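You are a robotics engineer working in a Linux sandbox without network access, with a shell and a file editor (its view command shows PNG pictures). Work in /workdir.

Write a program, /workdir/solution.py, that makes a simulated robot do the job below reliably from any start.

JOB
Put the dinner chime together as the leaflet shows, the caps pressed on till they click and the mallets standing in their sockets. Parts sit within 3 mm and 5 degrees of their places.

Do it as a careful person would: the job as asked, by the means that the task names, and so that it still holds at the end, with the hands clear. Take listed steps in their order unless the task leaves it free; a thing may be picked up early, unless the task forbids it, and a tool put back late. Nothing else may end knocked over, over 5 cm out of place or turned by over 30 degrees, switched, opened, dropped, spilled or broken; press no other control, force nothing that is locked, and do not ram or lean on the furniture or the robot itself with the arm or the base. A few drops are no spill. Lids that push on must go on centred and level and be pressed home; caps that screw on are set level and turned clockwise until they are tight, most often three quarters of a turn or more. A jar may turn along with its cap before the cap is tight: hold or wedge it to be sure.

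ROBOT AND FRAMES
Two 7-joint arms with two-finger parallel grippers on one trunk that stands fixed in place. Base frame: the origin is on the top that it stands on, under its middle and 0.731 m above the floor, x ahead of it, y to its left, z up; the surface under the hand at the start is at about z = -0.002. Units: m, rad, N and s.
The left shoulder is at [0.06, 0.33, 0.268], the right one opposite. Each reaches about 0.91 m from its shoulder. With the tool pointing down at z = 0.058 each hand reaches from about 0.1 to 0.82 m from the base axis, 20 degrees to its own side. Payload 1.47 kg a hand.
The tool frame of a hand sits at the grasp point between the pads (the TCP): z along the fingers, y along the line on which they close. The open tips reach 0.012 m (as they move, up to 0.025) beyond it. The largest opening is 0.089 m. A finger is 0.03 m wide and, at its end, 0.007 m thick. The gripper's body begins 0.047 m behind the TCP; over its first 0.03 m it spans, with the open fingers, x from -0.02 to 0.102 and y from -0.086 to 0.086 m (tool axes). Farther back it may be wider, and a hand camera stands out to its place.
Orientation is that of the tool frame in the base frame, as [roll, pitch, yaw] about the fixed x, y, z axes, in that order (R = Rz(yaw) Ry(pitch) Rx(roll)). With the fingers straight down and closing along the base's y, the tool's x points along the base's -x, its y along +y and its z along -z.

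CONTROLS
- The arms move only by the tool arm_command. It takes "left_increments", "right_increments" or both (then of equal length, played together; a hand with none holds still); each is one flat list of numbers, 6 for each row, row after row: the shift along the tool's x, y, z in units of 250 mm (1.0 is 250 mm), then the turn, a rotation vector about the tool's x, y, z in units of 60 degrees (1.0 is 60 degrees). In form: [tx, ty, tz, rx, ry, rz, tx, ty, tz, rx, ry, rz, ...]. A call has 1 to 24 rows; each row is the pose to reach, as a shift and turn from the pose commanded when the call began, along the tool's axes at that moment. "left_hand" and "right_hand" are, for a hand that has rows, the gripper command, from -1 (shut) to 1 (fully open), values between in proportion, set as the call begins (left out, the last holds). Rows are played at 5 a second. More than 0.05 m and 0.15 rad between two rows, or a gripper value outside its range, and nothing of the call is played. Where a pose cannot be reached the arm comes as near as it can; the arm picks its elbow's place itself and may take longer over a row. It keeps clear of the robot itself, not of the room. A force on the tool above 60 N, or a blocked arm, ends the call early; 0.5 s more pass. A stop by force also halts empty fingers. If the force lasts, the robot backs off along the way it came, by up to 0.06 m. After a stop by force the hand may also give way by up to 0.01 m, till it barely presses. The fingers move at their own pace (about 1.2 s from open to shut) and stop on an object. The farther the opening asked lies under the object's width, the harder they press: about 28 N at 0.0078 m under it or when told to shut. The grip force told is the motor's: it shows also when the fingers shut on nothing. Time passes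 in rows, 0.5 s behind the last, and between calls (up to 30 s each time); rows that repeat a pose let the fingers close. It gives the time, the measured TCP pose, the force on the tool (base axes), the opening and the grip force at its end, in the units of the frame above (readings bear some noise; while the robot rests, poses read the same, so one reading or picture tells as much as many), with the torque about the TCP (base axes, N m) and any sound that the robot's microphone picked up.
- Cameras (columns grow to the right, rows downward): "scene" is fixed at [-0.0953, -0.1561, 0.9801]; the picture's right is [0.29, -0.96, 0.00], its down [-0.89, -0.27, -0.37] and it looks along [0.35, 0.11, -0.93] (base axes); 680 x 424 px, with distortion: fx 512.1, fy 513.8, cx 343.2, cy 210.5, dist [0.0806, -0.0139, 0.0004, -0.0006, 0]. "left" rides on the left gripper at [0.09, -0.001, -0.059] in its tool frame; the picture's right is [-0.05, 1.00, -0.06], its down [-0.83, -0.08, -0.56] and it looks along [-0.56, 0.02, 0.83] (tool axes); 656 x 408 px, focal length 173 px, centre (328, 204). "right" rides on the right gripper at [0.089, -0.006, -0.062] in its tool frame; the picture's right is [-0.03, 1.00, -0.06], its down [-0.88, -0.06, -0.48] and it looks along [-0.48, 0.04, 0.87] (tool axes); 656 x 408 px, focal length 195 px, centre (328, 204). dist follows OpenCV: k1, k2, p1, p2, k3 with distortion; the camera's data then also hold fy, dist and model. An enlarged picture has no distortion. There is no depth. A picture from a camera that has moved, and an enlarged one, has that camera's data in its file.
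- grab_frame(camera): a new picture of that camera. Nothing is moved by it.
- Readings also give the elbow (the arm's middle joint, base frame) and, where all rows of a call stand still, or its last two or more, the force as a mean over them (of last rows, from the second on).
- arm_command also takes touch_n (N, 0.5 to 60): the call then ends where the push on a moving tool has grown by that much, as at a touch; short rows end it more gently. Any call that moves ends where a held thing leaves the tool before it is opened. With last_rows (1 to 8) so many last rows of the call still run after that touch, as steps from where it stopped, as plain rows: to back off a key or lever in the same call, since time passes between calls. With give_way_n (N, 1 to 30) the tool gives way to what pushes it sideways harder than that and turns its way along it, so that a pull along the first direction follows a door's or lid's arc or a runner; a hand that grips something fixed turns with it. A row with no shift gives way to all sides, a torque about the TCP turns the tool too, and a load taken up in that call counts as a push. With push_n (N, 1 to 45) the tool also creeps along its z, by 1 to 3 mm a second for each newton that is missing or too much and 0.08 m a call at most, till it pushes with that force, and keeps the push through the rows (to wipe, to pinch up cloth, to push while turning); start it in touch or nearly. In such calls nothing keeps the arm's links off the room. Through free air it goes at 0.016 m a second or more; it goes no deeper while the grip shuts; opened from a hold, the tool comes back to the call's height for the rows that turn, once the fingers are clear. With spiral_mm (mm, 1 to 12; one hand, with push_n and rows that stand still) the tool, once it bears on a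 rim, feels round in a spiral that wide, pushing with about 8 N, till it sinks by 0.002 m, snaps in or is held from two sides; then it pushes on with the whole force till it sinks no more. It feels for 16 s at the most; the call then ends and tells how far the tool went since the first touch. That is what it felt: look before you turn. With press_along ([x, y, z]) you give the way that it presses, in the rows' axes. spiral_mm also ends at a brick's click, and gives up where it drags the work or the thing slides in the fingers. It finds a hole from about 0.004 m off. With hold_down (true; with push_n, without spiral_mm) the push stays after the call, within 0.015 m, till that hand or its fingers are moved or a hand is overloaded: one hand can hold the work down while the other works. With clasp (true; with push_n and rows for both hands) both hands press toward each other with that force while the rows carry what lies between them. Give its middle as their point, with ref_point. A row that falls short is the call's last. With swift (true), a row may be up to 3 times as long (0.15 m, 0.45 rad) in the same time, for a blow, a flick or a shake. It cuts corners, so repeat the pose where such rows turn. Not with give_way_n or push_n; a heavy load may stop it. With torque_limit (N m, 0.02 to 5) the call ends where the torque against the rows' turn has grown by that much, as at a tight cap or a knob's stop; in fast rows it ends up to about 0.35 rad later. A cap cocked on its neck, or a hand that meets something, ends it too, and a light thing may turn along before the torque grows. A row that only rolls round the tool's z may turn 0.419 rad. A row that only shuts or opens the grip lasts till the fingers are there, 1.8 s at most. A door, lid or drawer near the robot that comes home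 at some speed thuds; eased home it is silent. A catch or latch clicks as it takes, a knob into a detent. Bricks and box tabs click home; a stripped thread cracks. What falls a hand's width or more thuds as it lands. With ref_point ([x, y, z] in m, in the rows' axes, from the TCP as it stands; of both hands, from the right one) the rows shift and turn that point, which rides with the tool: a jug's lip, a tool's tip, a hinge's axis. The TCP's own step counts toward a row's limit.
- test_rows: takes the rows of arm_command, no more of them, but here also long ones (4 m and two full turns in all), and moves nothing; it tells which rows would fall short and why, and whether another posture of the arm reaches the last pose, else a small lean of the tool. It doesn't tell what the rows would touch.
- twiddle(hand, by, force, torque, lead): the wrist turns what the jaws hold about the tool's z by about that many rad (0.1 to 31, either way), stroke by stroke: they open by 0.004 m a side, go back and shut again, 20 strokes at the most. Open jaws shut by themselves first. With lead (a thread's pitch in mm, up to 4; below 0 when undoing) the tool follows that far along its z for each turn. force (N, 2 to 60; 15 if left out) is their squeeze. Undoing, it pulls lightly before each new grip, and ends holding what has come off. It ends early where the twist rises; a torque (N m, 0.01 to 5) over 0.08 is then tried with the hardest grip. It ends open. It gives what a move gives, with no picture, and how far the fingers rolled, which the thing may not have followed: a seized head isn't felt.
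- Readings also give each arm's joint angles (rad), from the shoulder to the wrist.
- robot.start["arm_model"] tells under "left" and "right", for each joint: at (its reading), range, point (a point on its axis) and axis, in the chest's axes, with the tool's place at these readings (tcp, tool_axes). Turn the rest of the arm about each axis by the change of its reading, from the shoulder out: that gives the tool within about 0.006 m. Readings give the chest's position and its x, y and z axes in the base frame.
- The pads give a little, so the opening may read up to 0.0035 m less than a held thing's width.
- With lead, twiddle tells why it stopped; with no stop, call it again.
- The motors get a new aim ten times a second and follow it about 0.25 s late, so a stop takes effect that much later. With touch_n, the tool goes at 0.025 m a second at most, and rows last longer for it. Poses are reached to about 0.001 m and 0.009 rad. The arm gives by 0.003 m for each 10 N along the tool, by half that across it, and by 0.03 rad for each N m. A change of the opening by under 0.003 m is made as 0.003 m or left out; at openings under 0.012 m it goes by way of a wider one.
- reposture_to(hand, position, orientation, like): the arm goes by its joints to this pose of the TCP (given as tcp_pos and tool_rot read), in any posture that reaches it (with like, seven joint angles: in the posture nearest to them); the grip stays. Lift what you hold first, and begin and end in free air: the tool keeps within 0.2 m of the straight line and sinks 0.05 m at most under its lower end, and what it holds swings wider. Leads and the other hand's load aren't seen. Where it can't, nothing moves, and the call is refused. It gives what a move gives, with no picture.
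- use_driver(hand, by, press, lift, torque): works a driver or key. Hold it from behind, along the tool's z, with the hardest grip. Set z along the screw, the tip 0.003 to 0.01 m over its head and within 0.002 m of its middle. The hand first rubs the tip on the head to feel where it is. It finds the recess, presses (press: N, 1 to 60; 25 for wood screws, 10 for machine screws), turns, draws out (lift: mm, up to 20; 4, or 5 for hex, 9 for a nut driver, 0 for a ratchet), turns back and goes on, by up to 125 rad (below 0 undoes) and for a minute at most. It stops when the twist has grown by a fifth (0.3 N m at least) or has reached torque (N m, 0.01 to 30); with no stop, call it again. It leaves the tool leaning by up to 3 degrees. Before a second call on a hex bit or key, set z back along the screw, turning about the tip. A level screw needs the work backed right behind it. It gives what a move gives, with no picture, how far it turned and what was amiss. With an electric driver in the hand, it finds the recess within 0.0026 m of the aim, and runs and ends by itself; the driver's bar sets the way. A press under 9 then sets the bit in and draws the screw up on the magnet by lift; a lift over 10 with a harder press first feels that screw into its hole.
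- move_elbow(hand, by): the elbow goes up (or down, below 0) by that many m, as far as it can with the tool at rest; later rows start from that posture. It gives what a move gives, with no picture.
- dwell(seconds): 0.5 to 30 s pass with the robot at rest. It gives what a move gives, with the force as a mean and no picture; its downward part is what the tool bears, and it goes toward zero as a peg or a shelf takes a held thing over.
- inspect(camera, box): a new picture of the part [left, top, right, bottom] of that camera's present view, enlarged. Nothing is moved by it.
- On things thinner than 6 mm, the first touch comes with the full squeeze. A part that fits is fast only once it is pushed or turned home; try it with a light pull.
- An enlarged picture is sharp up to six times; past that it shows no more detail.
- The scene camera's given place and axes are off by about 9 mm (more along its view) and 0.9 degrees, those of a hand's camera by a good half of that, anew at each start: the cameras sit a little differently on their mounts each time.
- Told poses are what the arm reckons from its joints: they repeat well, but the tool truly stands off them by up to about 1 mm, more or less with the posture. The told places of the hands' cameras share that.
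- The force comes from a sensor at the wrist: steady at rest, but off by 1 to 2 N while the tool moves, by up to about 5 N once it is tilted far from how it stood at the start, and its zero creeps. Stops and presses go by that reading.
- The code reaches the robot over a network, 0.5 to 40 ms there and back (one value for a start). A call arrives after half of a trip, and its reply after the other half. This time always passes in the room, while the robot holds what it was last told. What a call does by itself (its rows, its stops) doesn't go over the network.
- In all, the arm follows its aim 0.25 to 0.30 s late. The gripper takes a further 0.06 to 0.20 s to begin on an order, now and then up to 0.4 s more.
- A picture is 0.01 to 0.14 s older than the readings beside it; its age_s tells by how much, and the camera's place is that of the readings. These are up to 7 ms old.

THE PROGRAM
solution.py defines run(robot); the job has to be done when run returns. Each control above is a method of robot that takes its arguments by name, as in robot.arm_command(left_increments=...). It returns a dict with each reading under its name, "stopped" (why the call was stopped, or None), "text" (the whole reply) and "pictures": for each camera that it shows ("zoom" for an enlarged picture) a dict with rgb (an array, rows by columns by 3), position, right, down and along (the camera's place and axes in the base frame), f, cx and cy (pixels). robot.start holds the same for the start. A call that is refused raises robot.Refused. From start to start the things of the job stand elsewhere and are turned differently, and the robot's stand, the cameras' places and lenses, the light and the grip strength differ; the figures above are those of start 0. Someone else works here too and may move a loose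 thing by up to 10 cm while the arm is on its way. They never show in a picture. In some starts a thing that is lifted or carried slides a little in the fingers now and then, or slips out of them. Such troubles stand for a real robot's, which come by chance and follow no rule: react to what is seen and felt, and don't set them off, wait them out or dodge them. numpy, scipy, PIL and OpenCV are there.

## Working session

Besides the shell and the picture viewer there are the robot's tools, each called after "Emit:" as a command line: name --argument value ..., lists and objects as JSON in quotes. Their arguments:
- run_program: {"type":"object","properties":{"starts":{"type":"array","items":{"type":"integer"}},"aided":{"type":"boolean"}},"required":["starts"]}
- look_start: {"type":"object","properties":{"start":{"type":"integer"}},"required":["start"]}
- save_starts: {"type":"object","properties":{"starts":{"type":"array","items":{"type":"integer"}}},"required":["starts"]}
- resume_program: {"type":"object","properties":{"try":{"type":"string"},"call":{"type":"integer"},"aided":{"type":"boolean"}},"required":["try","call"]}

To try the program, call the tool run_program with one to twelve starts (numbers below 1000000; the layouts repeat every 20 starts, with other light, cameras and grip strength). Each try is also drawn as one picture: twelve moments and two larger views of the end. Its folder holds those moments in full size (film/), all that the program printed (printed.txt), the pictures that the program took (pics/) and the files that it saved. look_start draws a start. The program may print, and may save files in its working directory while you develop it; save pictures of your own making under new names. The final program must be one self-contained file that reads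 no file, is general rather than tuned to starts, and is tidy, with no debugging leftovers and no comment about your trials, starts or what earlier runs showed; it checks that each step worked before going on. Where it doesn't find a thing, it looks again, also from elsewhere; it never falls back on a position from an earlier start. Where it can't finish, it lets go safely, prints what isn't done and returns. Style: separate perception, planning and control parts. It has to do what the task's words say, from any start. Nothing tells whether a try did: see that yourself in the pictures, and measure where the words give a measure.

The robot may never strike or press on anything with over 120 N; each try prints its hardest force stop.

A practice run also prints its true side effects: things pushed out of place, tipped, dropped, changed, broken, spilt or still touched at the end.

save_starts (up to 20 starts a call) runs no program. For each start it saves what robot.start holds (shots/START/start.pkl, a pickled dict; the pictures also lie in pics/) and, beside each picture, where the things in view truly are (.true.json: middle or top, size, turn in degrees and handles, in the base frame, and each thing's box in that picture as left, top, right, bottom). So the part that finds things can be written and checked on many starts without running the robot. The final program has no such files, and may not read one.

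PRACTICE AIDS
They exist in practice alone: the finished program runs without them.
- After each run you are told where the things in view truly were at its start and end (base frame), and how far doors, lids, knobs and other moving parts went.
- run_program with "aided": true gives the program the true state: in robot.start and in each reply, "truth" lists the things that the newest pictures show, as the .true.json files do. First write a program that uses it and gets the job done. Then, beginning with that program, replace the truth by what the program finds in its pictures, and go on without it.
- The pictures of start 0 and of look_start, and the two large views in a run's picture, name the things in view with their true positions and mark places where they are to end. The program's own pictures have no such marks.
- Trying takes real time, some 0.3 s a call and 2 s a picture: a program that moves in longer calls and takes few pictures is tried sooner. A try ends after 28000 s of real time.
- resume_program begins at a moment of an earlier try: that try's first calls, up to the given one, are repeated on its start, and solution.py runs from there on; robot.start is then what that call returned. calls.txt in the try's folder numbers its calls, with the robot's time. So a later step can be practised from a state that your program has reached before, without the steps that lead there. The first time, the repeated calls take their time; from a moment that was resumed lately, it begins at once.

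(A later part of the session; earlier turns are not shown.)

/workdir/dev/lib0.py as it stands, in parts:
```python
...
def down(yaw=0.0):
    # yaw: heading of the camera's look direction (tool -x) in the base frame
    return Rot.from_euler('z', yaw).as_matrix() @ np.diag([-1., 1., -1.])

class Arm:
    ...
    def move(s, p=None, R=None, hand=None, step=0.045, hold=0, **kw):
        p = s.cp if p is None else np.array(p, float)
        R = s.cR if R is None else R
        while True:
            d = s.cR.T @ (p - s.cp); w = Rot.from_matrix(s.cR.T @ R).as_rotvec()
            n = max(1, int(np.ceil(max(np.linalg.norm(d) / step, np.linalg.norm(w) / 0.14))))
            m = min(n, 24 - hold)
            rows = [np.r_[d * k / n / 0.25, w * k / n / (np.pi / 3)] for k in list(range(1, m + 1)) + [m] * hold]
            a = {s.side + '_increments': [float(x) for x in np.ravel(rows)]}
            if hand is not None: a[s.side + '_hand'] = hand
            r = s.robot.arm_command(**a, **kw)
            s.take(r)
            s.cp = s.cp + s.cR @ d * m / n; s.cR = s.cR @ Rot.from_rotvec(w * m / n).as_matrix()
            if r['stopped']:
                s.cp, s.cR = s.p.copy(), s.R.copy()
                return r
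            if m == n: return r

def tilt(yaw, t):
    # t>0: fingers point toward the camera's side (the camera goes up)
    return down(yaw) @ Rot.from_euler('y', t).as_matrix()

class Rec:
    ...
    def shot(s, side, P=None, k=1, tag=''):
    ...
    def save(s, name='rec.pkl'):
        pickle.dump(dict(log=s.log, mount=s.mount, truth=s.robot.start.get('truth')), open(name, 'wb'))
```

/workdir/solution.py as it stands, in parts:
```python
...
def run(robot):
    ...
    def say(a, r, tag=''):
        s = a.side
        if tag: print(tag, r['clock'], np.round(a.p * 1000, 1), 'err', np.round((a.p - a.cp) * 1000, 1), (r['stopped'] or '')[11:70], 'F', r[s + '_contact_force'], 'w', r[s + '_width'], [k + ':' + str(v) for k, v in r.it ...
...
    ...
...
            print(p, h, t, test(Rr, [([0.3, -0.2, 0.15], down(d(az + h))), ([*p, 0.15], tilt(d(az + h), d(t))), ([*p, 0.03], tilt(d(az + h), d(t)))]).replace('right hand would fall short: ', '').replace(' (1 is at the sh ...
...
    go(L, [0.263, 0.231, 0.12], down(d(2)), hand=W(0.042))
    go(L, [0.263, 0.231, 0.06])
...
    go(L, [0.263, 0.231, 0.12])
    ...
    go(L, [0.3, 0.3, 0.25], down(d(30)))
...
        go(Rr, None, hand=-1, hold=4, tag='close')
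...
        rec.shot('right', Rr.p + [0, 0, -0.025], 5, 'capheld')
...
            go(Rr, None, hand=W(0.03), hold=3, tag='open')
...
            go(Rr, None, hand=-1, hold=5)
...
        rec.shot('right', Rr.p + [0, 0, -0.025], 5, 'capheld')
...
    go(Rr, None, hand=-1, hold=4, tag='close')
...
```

View /workdir/dev/a.png

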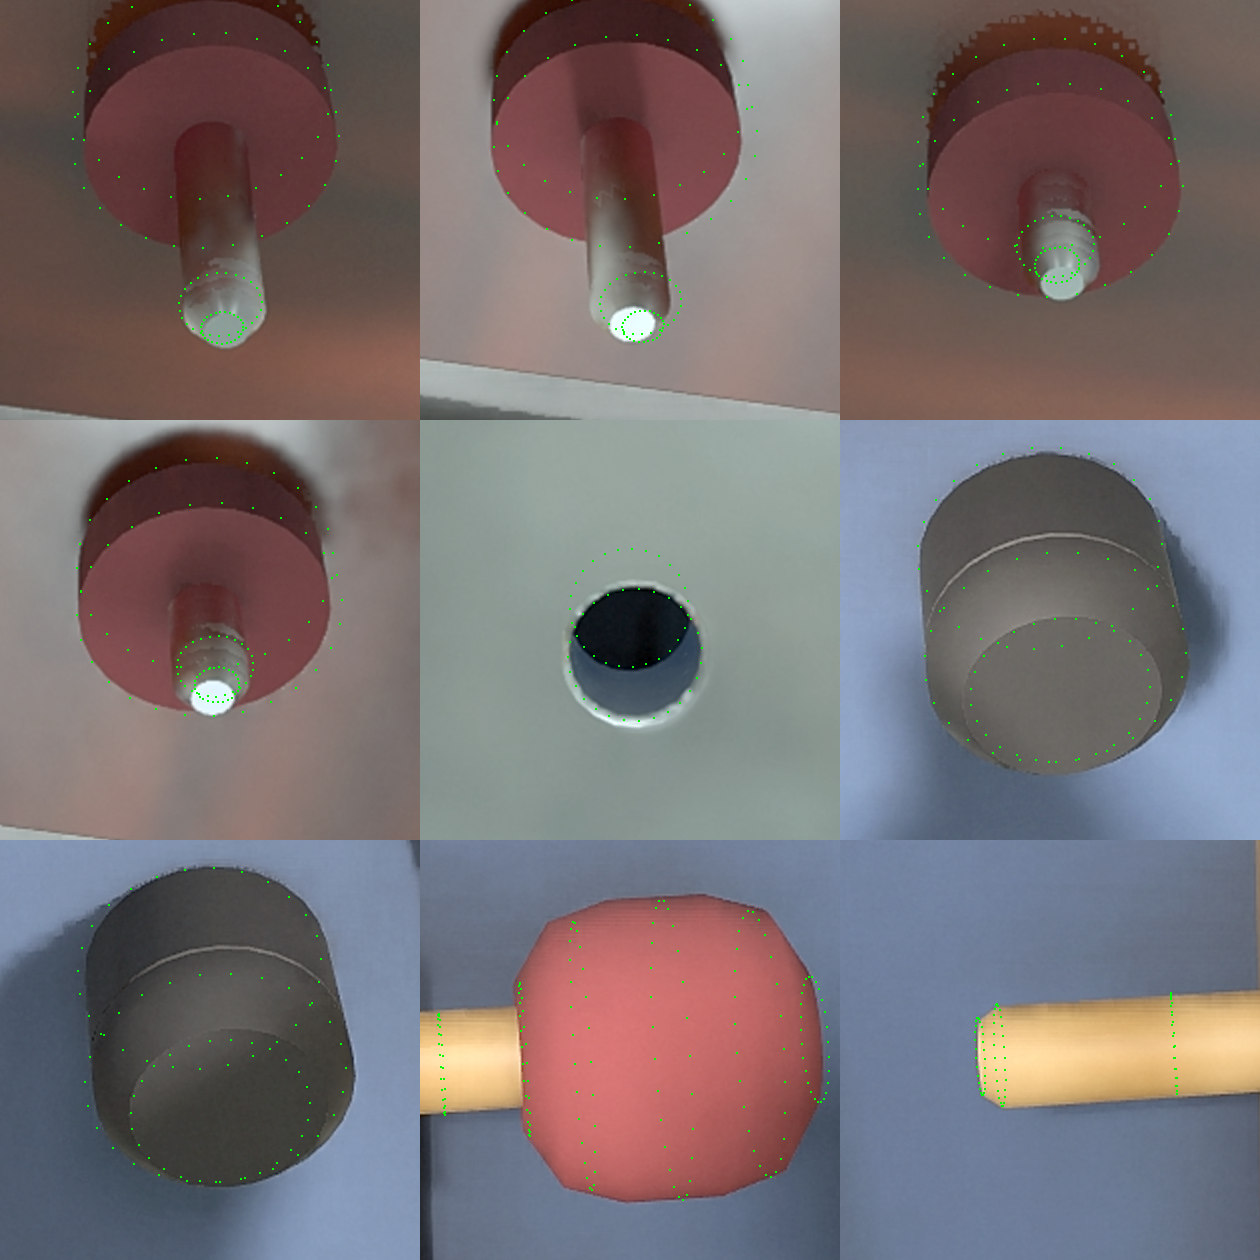

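```bash
cd /workdir && cat dev/lib0.py > solution.py; cat >> solution.py <<'EOF'

def run(robot):
    L, Rr = Arm(robot, 'left'), Arm(robot, 'right')
    rec = Rec(robot, dict(left=L, right=Rr))
    d = np.radians
    Rb = Rot.from_euler('z', d(-85.6)).as_matrix()
    def B(x, y, z): return np.array([.324, -.02, 0]) + Rb @ np.array([x, y, z]) / 1000
    def say(a, r, tag=''):
        s = a.side
        if tag: print(tag, r['clock'], np.round(a.p * 1000, 1), 'err', np.round((a.p - a.cp) * 1000, 1), (r['stopped'] or '')[11:70], 'F', r[s + '_contact_force'], 'w', r[s + '_width'], [k + ':' + str(v) for k, v in r.items() if not k.startswith(('left', 'right', 'chest', 'text', 'truth', 'pict', 'stopp', 'clock')) or 'reach' in k])
    def go(a, p, R=None, tag='', hold=2, sync=False, **kw):
        if R is None: R = a.want
        a.want = R
        if sync: a.cp, a.cR = a.p.copy(), a.R.copy()
        r = a.move(p, R if p is not None else None, hold=hold, **kw); say(a, r, tag); return r
    def W(w): return w / 0.089 * 2 - 1
    def test(a, poses):
        rows = [np.r_[a.R.T @ (np.array(p) - a.p) / .25, Rot.from_matrix(a.R.T @ R).as_rotvec() / (np.pi / 3)] for p, R in poses]
        return robot.test_rows(**{a.side + '_increments': [float(x) for x in np.ravel(rows)]})['text']
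    go(Rr, [0.34, -0.25, 0.2], down(d(-90)))
    go(L, [0.33, 0.25, 0.2], down(d(90)))
    for p in [(0.147, -0.29), (0.171, -0.329), (0.091, -0.21), (0.097, -0.128), (0.198, -0.327), (0.23, -0.241), (0.05, 0), (0.1, 0)]:
        az = np.degrees(np.arctan2(p[1] + .33, p[0] - .06))
        for h, t in ((-90, 0), (-180, 0), (-180, -15), (-180, -30)):
            print(p, h, t, test(Rr, [([0.3, -0.2, 0.15], down(d(az + h))), ([*p, 0.15], tilt(d(az + h), d(t))), ([*p, 0.03], tilt(d(az + h), d(t)))]).replace('right hand would fall short: ', '').replace(' (1 is at the shoulder)', ''))
    for p in [(0.248, 0.313), (0.265, 0.342)]:
        for h in (0, 179):
            print(p, h, test(L, [([0.33, 0.25, 0.15], down(d(h))), ([*p, 0.15], down(d(h))), ([*p, 0.03], down(d(h)))]))
    go(L, [0.263, 0.231, 0.12], down(d(2)), hand=W(0.042))
    go(L, [0.263, 0.231, 0.06])
    go(L, [0.263, 0.231, 0.033], touch_n=5)
    go(L, None, hand=-1, hold=4)
    go(L, [0.263, 0.231, 0.12])
    go(L, B(-88.8, 0.4, 110), down(d(4.4)))
    for k in range(4): go(L, B(-88.8, 0.4, 92), tag='iter', sync=True)
    for k in range(4): go(L, B(-88.8 + 0.2 * k, 0.4, 92), tag='small')
    go(L, B(-88.8, 0.4, 60), touch_n=5, step=0.002, tag='insert')
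    go(L, None, hand=W(0.04), hold=3)
    go(L, L.p + [0, 0, 0.06])
    go(L, [0.3, 0.3, 0.25], down(d(30)))
    for c, pin, mode in (([0.329, -0.212], (-88.8, 52), 0), ([0.399, -0.219], (-37.6, 46), 1)):
        go(Rr, [*c, 0.08], down(d(-10)), hand=W(0.03))
        go(Rr, [*c, 0.034], step=0.01)
        go(Rr, None, hand=-1, hold=4, tag='close')
        go(Rr, [*c, 0.13])
        go(Rr, B(*pin, 120))
        go(Rr, B(*pin, 98), tag='hover')
        go(Rr, B(*pin, 75), touch_n=3, step=0.001, tag='cap touch')
        rec.shot('right', Rr.p + [0, 0, -0.025], 5, 'capheld')
        if mode == 1:
            go(Rr, None, hand=W(0.03), hold=3, tag='open')
            go(Rr, Rr.p + [0, 0, 0.025])
            rec.shot('right', B(*pin, 60), 5, 'capheld')
            go(Rr, None, hand=-1, hold=5)
            go(Rr, Rr.p + [0, 0, -0.035], touch_n=3, step=0.002, tag='top touch')
        for k in range(9):
            r = go(Rr, Rr.cp + [0, 0, -0.002], tag='press')
            if r['right_contact_force'][2] > 40: break
        rec.shot('right', Rr.p + [0, 0, -0.025], 5, 'capheld')
        go(Rr, np.r_[Rr.cp[:2], Rr.p[2] + 0.001], tag='relax')
        if mode == 0:
            go(Rr, Rr.cp + [0, 0, 0.0015], tag='pull')
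            go(Rr, Rr.cp - [0, 0, 0.0015], tag='back')
        go(Rr, None, hand=W(0.03), hold=3)
        go(Rr, Rr.p + [0, 0, 0.04])
        rec.shot('right', B(*pin, 60), 5, 'capheld')
        go(Rr, [0.33, -0.2, 0.15])
    tip = np.array([0.2307, -0.2890, 0.017]); ax = np.array([np.cos(d(4.4)), np.sin(d(4.4)), 0])
    R = tilt(d(4.4), d(40)); g = tip + ax * 0.095; p = g - R[:, 2] * 0.019 + R[:, 0] * 0.006
    print(test(Rr, [(p + [0, 0, 0.1], R), (p, R)]))
    go(Rr, p + [0, 0, 0.1], R, hand=W(0.02), tag='over mallet'); print(Rr.r['right_joint angles'])
    go(Rr, p + [0, 0, 0.02])
    go(Rr, p, touch_n=4, step=0.003, tag='at mallet')
    go(Rr, None, hand=-1, hold=4, tag='close')
    tt, at = Rr.R.T @ (tip - Rr.p), Rr.R.T @ ax
    rec.shot('right', tip + ax * 0.06, 2, 'mal')
    go(Rr, p + [0, 0, 0.2])
    R2 = tilt(d(-90), d(-50)); print(R2 @ at)
    S = B(98.1, -19.3, 42)
    print(test(Rr, [(S + [0, 0, 0.08] - R2 @ tt, R2), (S - [0, 0, 0.04] - R2 @ tt, R2)]))
    R2 = tilt(d(60), d(-50)); print(R2 @ at)
    print(test(Rr, [(S + [0, 0, 0.08] - R2 @ tt, R2), (S - [0, 0, 0.04] - R2 @ tt, R2)]))
    R2 = tilt(d(-90), d(-50))
    go(Rr, S + [0, 0, 0.08] - R2 @ tt, R2, tag='over socket'); print(Rr.r['right_joint angles'])
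    rec.shot('right', Rr.p + Rr.R @ (tt + at * 0.06), 2, 'mal')
    go(Rr, S + [0, 0, 0.008] - R2 @ tt, R2, tag='hover')
    rec.shot('right', S, 4, 'mal')
    go(Rr, S + [0, 0, -0.045] - R2 @ tt, R2, touch_n=4, step=0.0025, tag='insert')
    rec.shot('right', S, 4, 'mal')
    go(Rr, None, hand=W(0.04), hold=3)
    go(Rr, Rr.p - R2[:, 2] * 0.06)
    rec.shot('right', S + [0, 0, 0.05], 1.5, 'mal')
    rec.save()
EOF
```

```text
(no output)
```

Emit:
run_program --starts '[0]' --aided true

```text
start 0: the program ran to its end; ended at 131 s after 127 calls; force stops 0; side effects: none; picture: runs/006_start0/film.png
truly, at the start (base frame, m): chime box middle [0.324, -0.02, 0.031], turned -86.0 degrees; red spot tone bar middle [0.263, 0.231, 0.014], turned 92.0 degrees; yellow spot tone bar middle [0.248, 0.18, 0.014], turned 87.0 degrees; green spot tone bar middle [0.265, 0.342, 0.014], turned 86.0 degrees; blue spot tone bar middle [0.272, 0.289, 0.014], turned -85.0 degrees; chime mallet middle [0.307, -0.283, 0.017], turned -85.0 degrees; chime mallet middle [0.311, -0.337, 0.017], turned -85.0 degrees; bar cap middle [0.301, -0.168, 0.005], turned -82.0 degrees; bar cap middle [0.23, -0.241, 0.011], turned 49.0 degrees; bar cap middle [0.329, -0.212, 0.011], turned -113.0 degrees; bar cap middle [0.399, -0.219, 0.011], turned 154.0 degrees; leaflet middle [0.538, 0.011, 0.118], turned -89.0 degrees; mallet tray middle [0.313, -0.283, 0.008], turned -85.0 degrees; yellow t-shirt middle [0.468, -0.504, 0.032], its own corners (two of the hem, then the upper outer ends) [[0.459, -0.429, 0.003], [0.471, -0.497, 0.003], [0.378, -0.557, 0.003], [0.538, -0.447, 0.003]], the middle of its top edge [0.452, -0.586, 0.006], 21% lying open; bar tray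 middle [0.262, 0.257, 0.004], turned -88.0 degrees; clothes basket middle [0.459, -0.502, 0.037], turned -176.0 degrees
truly, at the end (base frame, m): chime box middle [0.324, -0.02, 0.031], turned -86.0 degrees; red spot tone bar middle [0.317, 0.068, 0.049], turned 94.0 degrees; yellow spot tone bar middle [0.248, 0.18, 0.014], turned 87.0 degrees; green spot tone bar middle [0.265, 0.342, 0.014], turned 86.0 degrees; blue spot tone bar middle [0.272, 0.289, 0.014], turned -85.0 degrees; chime mallet middle [0.312, -0.118, 0.087], turned 169.0 degrees; chime mallet middle [0.311, -0.337, 0.017], turned -85.0 degrees; bar cap middle [0.301, -0.168, 0.005], turned -82.0 degrees; bar cap middle [0.23, -0.241, 0.011], turned 49.0 degrees; bar cap middle [0.369, 0.073, 0.063], turned -123.0 degrees; bar cap middle [0.367, 0.021, 0.062], turned 155.0 degrees; leaflet middle [0.538, 0.011, 0.118], turned -89.0 degrees; bar tray middle [0.262, 0.257, 0.004], turned -88.0 degrees; mallet tray middle [0.313, -0.283, 0.008], turned -85.0 degrees
.9, 22.2] w 0.0157 []
relax 62.5 [369.6  72.4  86.4] err [ 0.1 -0.1 -0.5]  F [3.1, -0.9, -1.0] w 0.0157 []
pull 63.7 [369.3  72.4  87.7] err [-0.2 -0.1 -0.7]  F [2.9, -0.6, -1.2] w 0.0157 []
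back 64.8 [369.4  72.5  87.3] err [-0.1  0.   0.4]  F [2.3, -1.3, 1.2] w 0.0157 []
close 75.7 [ 397.7 -217.2   34.4] err [-1.3  1.8  0.4]  F [0.3, 1.7, 3.4] w 0.0147 []
hover 80.5 [366.3  21.4  97.7] err [-0.7  0.4 -0.3]  F [0.0, -0.1, 0.1] w 0.0147 []
cap touch 83.8 [365.9  21.3  86.5] err [0. 0. 0.] row 14 (right hand): the force on the tool changed by as mu F [-0.5, -0.3, 0.7] w 0.0157 []
open 85.6 [365.9  21.3  86.4] err [ 0.   0.  -0.1]  F [-0.1, -0.3, 0.2] w 0.0294 []
top touch 91.8 [366.1  22.3  94.3] err [0. 0. 0.] row 11 (right hand): the force on the tool changed by as mu F [-0.1, 0.1, 0.8] w 0.0 []
press 92.9 [366.2  22.5  94.3] err [0.1 0.2 2. ]  F [-0.8, -0.8, 4.2] w 0.0 []
press 94.0 [366.1  22.4  94.2] err [0.  0.1 3.9]  F [-1.2, -1.0, 7.9] w 0.0 []
press 95.2 [366.2  22.6  94.1] err [0.1 0.3 5.8]  F [-4.2, -3.5, 13.2] w 0.0 []
press 96.3 [366.1  22.7  94.1] err [0.  0.4 7.8]  F [-4.1, -4.5, 17.1] w 0.0 []
press 97.5 [366.2  22.8  94. ] err [0.1 0.5 9.7]  F [-5.4, -6.2, 21.4] w 0.0 []
press 98.6 [366.2  22.9  93.8] err [ 0.1  0.6 11.5]  F [-6.8, -7.9, 25.9] w 0.0 []
press 99.7 [366.1  22.7  93. ] err [ 0.   0.4 12.7]  F [-7.5, -9.0, 27.5] w 0.0 ['heard:snap']
press 100.9 [366.2  22.8  93. ] err [ 0.1  0.5 14.7]  F [-9.4, -11.0, 33.2] w 0.0 []
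press 102.0 [366.2  23.   92.9] err [ 0.1  0.7 16.6]  F [-10.5, -12.0, 36.8] w 0.0 []
relax 103.2 [366.1  21.6  94. ] err [ 0.  -0.7  0.1]  F [-0.1, -0.2, 0.1] w 0.0 []
every row is in reach
over mallet 110.6 [ 333.4 -282.2  134.9] err [ 0.4 -1.1 -0.5]  F [-0.1, -0.1, 0.1] w 0.0198 []
[1.981, -0.353, -1.785, 2.251, -0.197, 1.522, -2.834]
at mallet 114.3 [ 333.6 -281.8   34.5] err [ 0.6 -0.7 -0.9]  F [0.2, -0.3, 0.1] w 0.0198 []
close 116.5 [ 333.5 -281.8   34.5] err [ 0.5 -0.7 -0.9]  F [0.2, -0.4, 0.2] w 0.0077 []
[-0.00449469 -0.00211611  0.99998766]
every row is in reach
[ 4.95056843e-03 -4.14738352e-04  9.99987660e-01]
every row is in reach
over socket 122.6 [ 311.3 -102.8  224.4] err [ 0.1 -0.8 -0.7]  F [-0.2, -0.3, 0.2] w 0.0077 []
[1.367, 0.166, -0.344, 1.969, -0.38, 1.777, -0.499]
hover 123.9 [ 310.5 -103.1  152.4] err [-0.7 -1.1 -0.7]  F [-0.1, -0.3, 0.2] w 0.0077 []
insert 128.0 [ 311.3 -102.6  114. ] err [0. 0. 0.] row 18 (right hand): the force on the tool changed by as mu F [-0.5, -0.1, 0.9] w 0.0077 []
```

```bash
cd /workdir && cut -c1-210 runs/006_start0/printed.txt | sed 's/another posture of the arm reaches the last pose/OTHER/' | sed -n 1,58p; python3 - <<'EOF'
import pickle, cv2, numpy as np
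d=pickle.load(open('runs/006_start0/rec.pkl','rb'))
ims=[cv2.resize(e['pic']['rgb'][:,:,::-1],None,fx=0.65,fy=0.65,interpolation=cv2.INTER_AREA) for e in d['log']]
ims=[ims[i] for i in (0,2,4,6,7,8,9,10,11)]
cv2.imwrite('dev/a.png',np.vstack([np.hstack(ims[k:k+3]) for k in range(0,9,3)]))
EOF
```

```text
(0.147, -0.29) -90 0 row 2, 3 (row 2: the arm would meet the robot's body; short by 0.055 m and 0.0 rad; no clear posture reaches the last pose from here)
(0.147, -0.29) -180 0 row 2, 3 (row 2: the arm would meet the robot's body; short by 0.032 m and 0.0 rad; no clear posture reaches the last pose from here; it does with the tool turned by [-0.489, 0.175, 0.0] r
(0.147, -0.29) -180 -15 row 3 (row 3: the arm would meet the robot's body; short by 0.095 m and 0.0 rad; no clear posture reaches the last pose from here; it does with the tool turned by [-0.244, 0.087, 0.052] 
(0.147, -0.29) -180 -30 every row is in reach
(0.171, -0.329) -90 0 row 2, 3 (row 2: the arm would meet the robot's body; short by 0.049 m and 0.0 rad; no clear posture reaches the last pose from here)
(0.171, -0.329) -180 0 row 2, 3 (row 2: the arm would meet the robot's body; short by 0.024 m and 0.0 rad; no clear posture reaches the last pose from here; it does with the tool turned by [0.0, 0.262, 0.0] rad
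(0.171, -0.329) -180 -15 every row is in reach
(0.171, -0.329) -180 -30 every row is in reach
(0.091, -0.21) -90 0 row 2, 3 (row 2: the arm would meet the robot's body; short by 0.047 m and 0.0 rad; no clear posture reaches the last pose from here; it does with the tool turned by [-0.506, 0.14, 0.0] rad
(0.091, -0.21) -180 0 row 3 (row 3: the arm would meet the robot's body; short by 0.113 m and 0.0 rad; OTHER)
(0.091, -0.21) -180 -15 every row is in reach
(0.091, -0.21) -180 -30 every row is in reach
(0.097, -0.128) -90 0 every row is in reach
(0.097, -0.128) -180 0 every row is in reach
(0.097, -0.128) -180 -15 every row is in reach
(0.097, -0.128) -180 -30 every row is in reach
(0.198, -0.327) -90 0 row 2, 3 (row 2: the arm would meet the robot's body; short by 0.019 m and 0.0 rad; no clear posture reaches the last pose from here; it does with the tool turned by [-0.017, 0.524, 0.0] r
(0.198, -0.327) -180 0 row 3 (row 3: joint 2, 4 at its end; short by 0.07 m and 0.0 rad; OTHER)
(0.198, -0.327) -180 -15 every row is in reach
(0.198, -0.327) -180 -30 every row is in reach
(0.23, -0.241) -90 0 every row is in reach
(0.23, -0.241) -180 0 every row is in reach
(0.23, -0.241) -180 -15 every row is in reach
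(0.23, -0.241) -180 -30 every row is in reach
(0.05, 0) -90 0 row 2, 3 (row 2: the arm would meet the robot's body; short by 0.041 m and 0.0 rad; no clear posture reaches the last pose from here; it does with the tool turned by [0.367, 0.384, 0.0] rad abou
(0.05, 0) -180 0 row 2, 3 (row 2: the arm would meet the robot's body; short by 0.026 m and 0.0 rad; no clear posture reaches the last pose from here)
(0.05, 0) -180 -15 row 2, 3 (row 2: the arm would meet the robot's body; short by 0.033 m and 0.035 rad; no clear posture reaches the last pose from here)
(0.05, 0) -180 -30 row 2, 3 (row 2: the arm would meet the robot's body; short by 0.034 m and 0.052 rad; no clear posture reaches the last pose from here)
(0.1, 0) -90 0 row 3 (row 3: the arm would meet the robot's body; short by 0.088 m and 0.0 rad; no clear posture reaches the last pose from here; it does with the tool turned by [-0.157, 0.209, 0.0] rad about t
(0.1, 0) -180 0 row 3 (row 3: the arm would meet the robot's body; short by 0.031 m and 0.0 rad; no clear posture reaches the last pose from here)
(0.1, 0) -180 -15 row 3 (row 3: the arm would meet the robot's body; short by 0.033 m and 0.0 rad; no clear posture reaches the last pose from here)
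(0.1, 0) -180 -30 row 3 (row 3: the arm would meet the robot's body; short by 0.036 m and 0.0 rad; no clear posture reaches the last pose from here)
(0.248, 0.313) 0 every row is in reach
(0.248, 0.313) 179 every row is in reach
(0.265, 0.342) 0 every row is in reach
(0.265, 0.342) 179 every row is in reach
iter 20.0 [317.8  68.9  92.6] err [0.2 0.3 0.6]  F [0.3, -0.1, -1.5] w 0.0294 []
iter 21.1 [317.6  68.9  91.6] err [ 0.   0.3 -0.4]  F [0.3, -0.2, -1.4] w 0.0294 []
iter 22.3 [317.8  68.   92.2] err [ 0.2 -0.6  0.2]  F [0.0, -0.2, -1.4] w 0.0294 []
iter 23.4 [317.4  69.   91.2] err [-0.2  0.4 -0.8]  F [0.1, -0.3, -1.4] w 0.0294 []
small 24.5 [317.5  68.9  91.3] err [-0.1  0.3 -0.7]  F [0.2, 0.0, -1.5] w 0.0294 []
small 25.7 [317.5  68.9  91.3] err [-0.1  0.5 -0.7]  F [0.2, 0.1, -1.4] w 0.0294 []
small 26.8 [317.5  68.9  91.3] err [-0.1  0.7 -0.7]  F [0.3, 0.0, -1.4] w 0.0294 []
small 28.0 [317.8  68.   91.9] err [ 0.2  0.  -0.1]  F [0.3, 0.1, -1.6] w 0.0294 []
insert 31.6 [317.9  68.6  67.7] err [0. 0. 0.] row 16 (left hand): the force on the tool changed by as muc F [0.3, 0.0, -1.5] w 0.0294 []
close 43.8 [ 329.6 -211.4   34.6] err [0.6 0.6 0.6]  F [1.2, 0.9, 2.7] w 0.0144 []
hover 48.9 [368.4  73.   97.9] err [-0.6  0.5 -0.1]  F [-0.1, 0.0, 0.3] w 0.0144 []
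cap touch 51.1 [369.5  72.5  92.7] err [0. 0. 0.] row 8 (right hand): the force on the tool changed by as muc F [0.6, -0.7, 0.4] w 0.0144 []
press 52.2 [369.6  72.5  92.6] err [0.1 0.  1.9]  F [1.5, -2.8, 3.7] w 0.0144 []
press 53.4 [369.8  72.4  92.3] err [ 0.3 -0.1  3.6]  F [0.6, -3.6, 5.8] w 0.0144 []
press 54.5 [369.6  72.3  87.2] err [ 0.1 -0.2  0.5]  F [2.3, -1.5, 1.3] w 0.0154 []
press 55.6 [369.7  72.6  86.1] err [0.2 0.1 1.4]  F [1.5, -2.9, 3.9] w 0.0157 []
press 56.8 [369.8  72.6  86.1] err [0.3 0.1 3.4]  F [0.7, -3.8, 6.6] w 0.0157 []
press 57.9 [370.   72.7  86.1] err [0.5 0.2 5.4]  F [-0.6, -5.5, 10.5] w 0.0157 []
press 59.1 [370.   72.7  86. ] err [0.5 0.2 7.3]  F [-0.9, -6.5, 14.0] w 0.0157 []
press 60.2 [370.1  72.7  86. ] err [0.6 0.2 9.3]  F [-2.0, -8.2, 17.9] w 0.0157 []
press 61.4 [370.2  72.8  85.9] err [ 0.7  0.3 11.2]  F [-3.3, -9.9, 22.2] w 0.0157 []
relax 62.5 [369.6  72.4  86.4] err [ 0.1 -0.1 -0.5]  F [3.1, -0.9, -1.0] w 0.0157 []
```

View /workdir/dev/a.png

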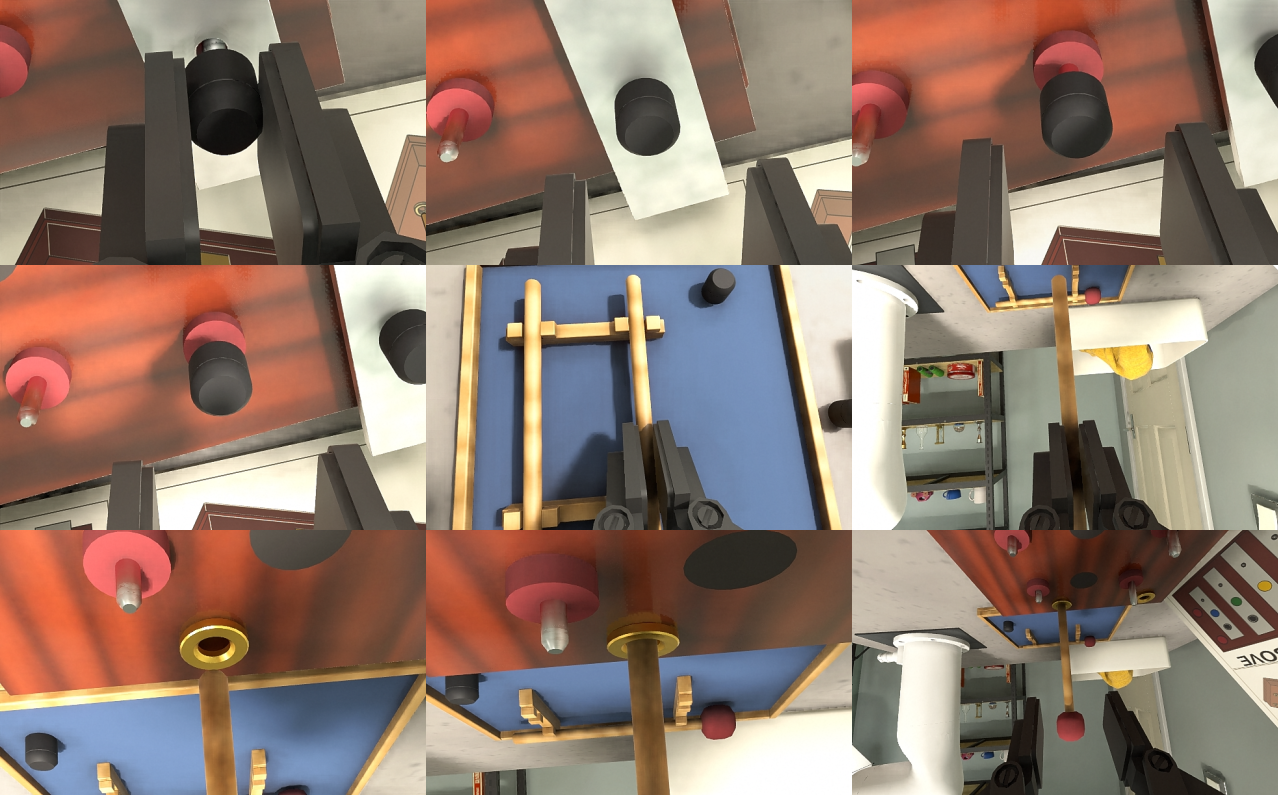

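```bash
cd /workdir && cat dev/lib0.py > solution.py; cat >> solution.py <<'EOF'

def run(robot):
    L, Rr = Arm(robot, 'left'), Arm(robot, 'right')
    rec = Rec(robot, dict(left=L, right=Rr))
    T = robot.start['truth']
    def get(n): return [t for t in T if t['name'] == n]
    c = np.array(get('chime box')[0]['centre']); c[2] = 0.04
    def go(a, p, R, **kw):
        r = a.move(p, R, hold=2, **kw)
        if r['stopped'] or any('reach' in k for k in r): print(a.side, p, r['text'][-400:])
    d = np.radians
    for a, sg in ((Rr, -1), (L, 1)):
        go(a, [0.36, sg * 0.3, 0.3], tilt(d(sg * 25), d(15)))
        rec.shot(a.side, tag='wide')
        rec.shot(a.side, [0.3, sg * 0.28, 0], 1.6, 'side')
    for a, sg in ((L, 1), (Rr, -1)):
        go(a, [0.33, sg * 0.02, 0.3], tilt(d(sg * 5), d(0)))
        rec.shot(a.side, tag='wide')
        if sg > 0: rec.shot(a.side, get('leaflet')[0]['centre'], 1.7, 'leaf')
        for h, z, t in ((10, 0.24, 0), (80, 0.22, 25), (170, 0.26, 0), (100, 0.24, -20)):
            R = tilt(d(sg * h), d(t))
            look = R @ np.array([-np.sin(d(14)), 0, np.cos(d(14))])
            p = c - look * z - R @ np.array([0.09, 0, -0.06])
            go(a, p, R)
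            rec.shot(a.side, c, 1.8, 'cal')
        go(a, [0.3, sg * 0.2, 0.25], tilt(d(sg * 150), d(5)))
        rec.shot(a.side, tag='wide')
        rec.shot(a.side, [0.3, sg * 0.25, 0], 1.5, 'side')
        go(a, [0.33, sg * 0.4, 0.25], tilt(d(sg * 80), d(15)))
        rec.shot(a.side, tag='wide')
        go(a, [0.36, sg * 0.3, 0.3], tilt(d(sg * 25), d(15)))
    if abs(c[0] - 0.324) < 1e-4:
        go(Rr, [0.324, -0.02, 0.1], down(d(-20)))
        for k in range(10):
            go(Rr, [0.324 + 0.0002 * k, -0.02, 0.1], down(d(-20)))
            r = robot.inspect(camera='right', box=[290, 190, 399, 258])
            rec.log.append(dict(tag='q', pic=r['pictures']['zoom'], p=Rr.p, side='right'))
    rec.save()
EOF
```

```text
(no output)
```

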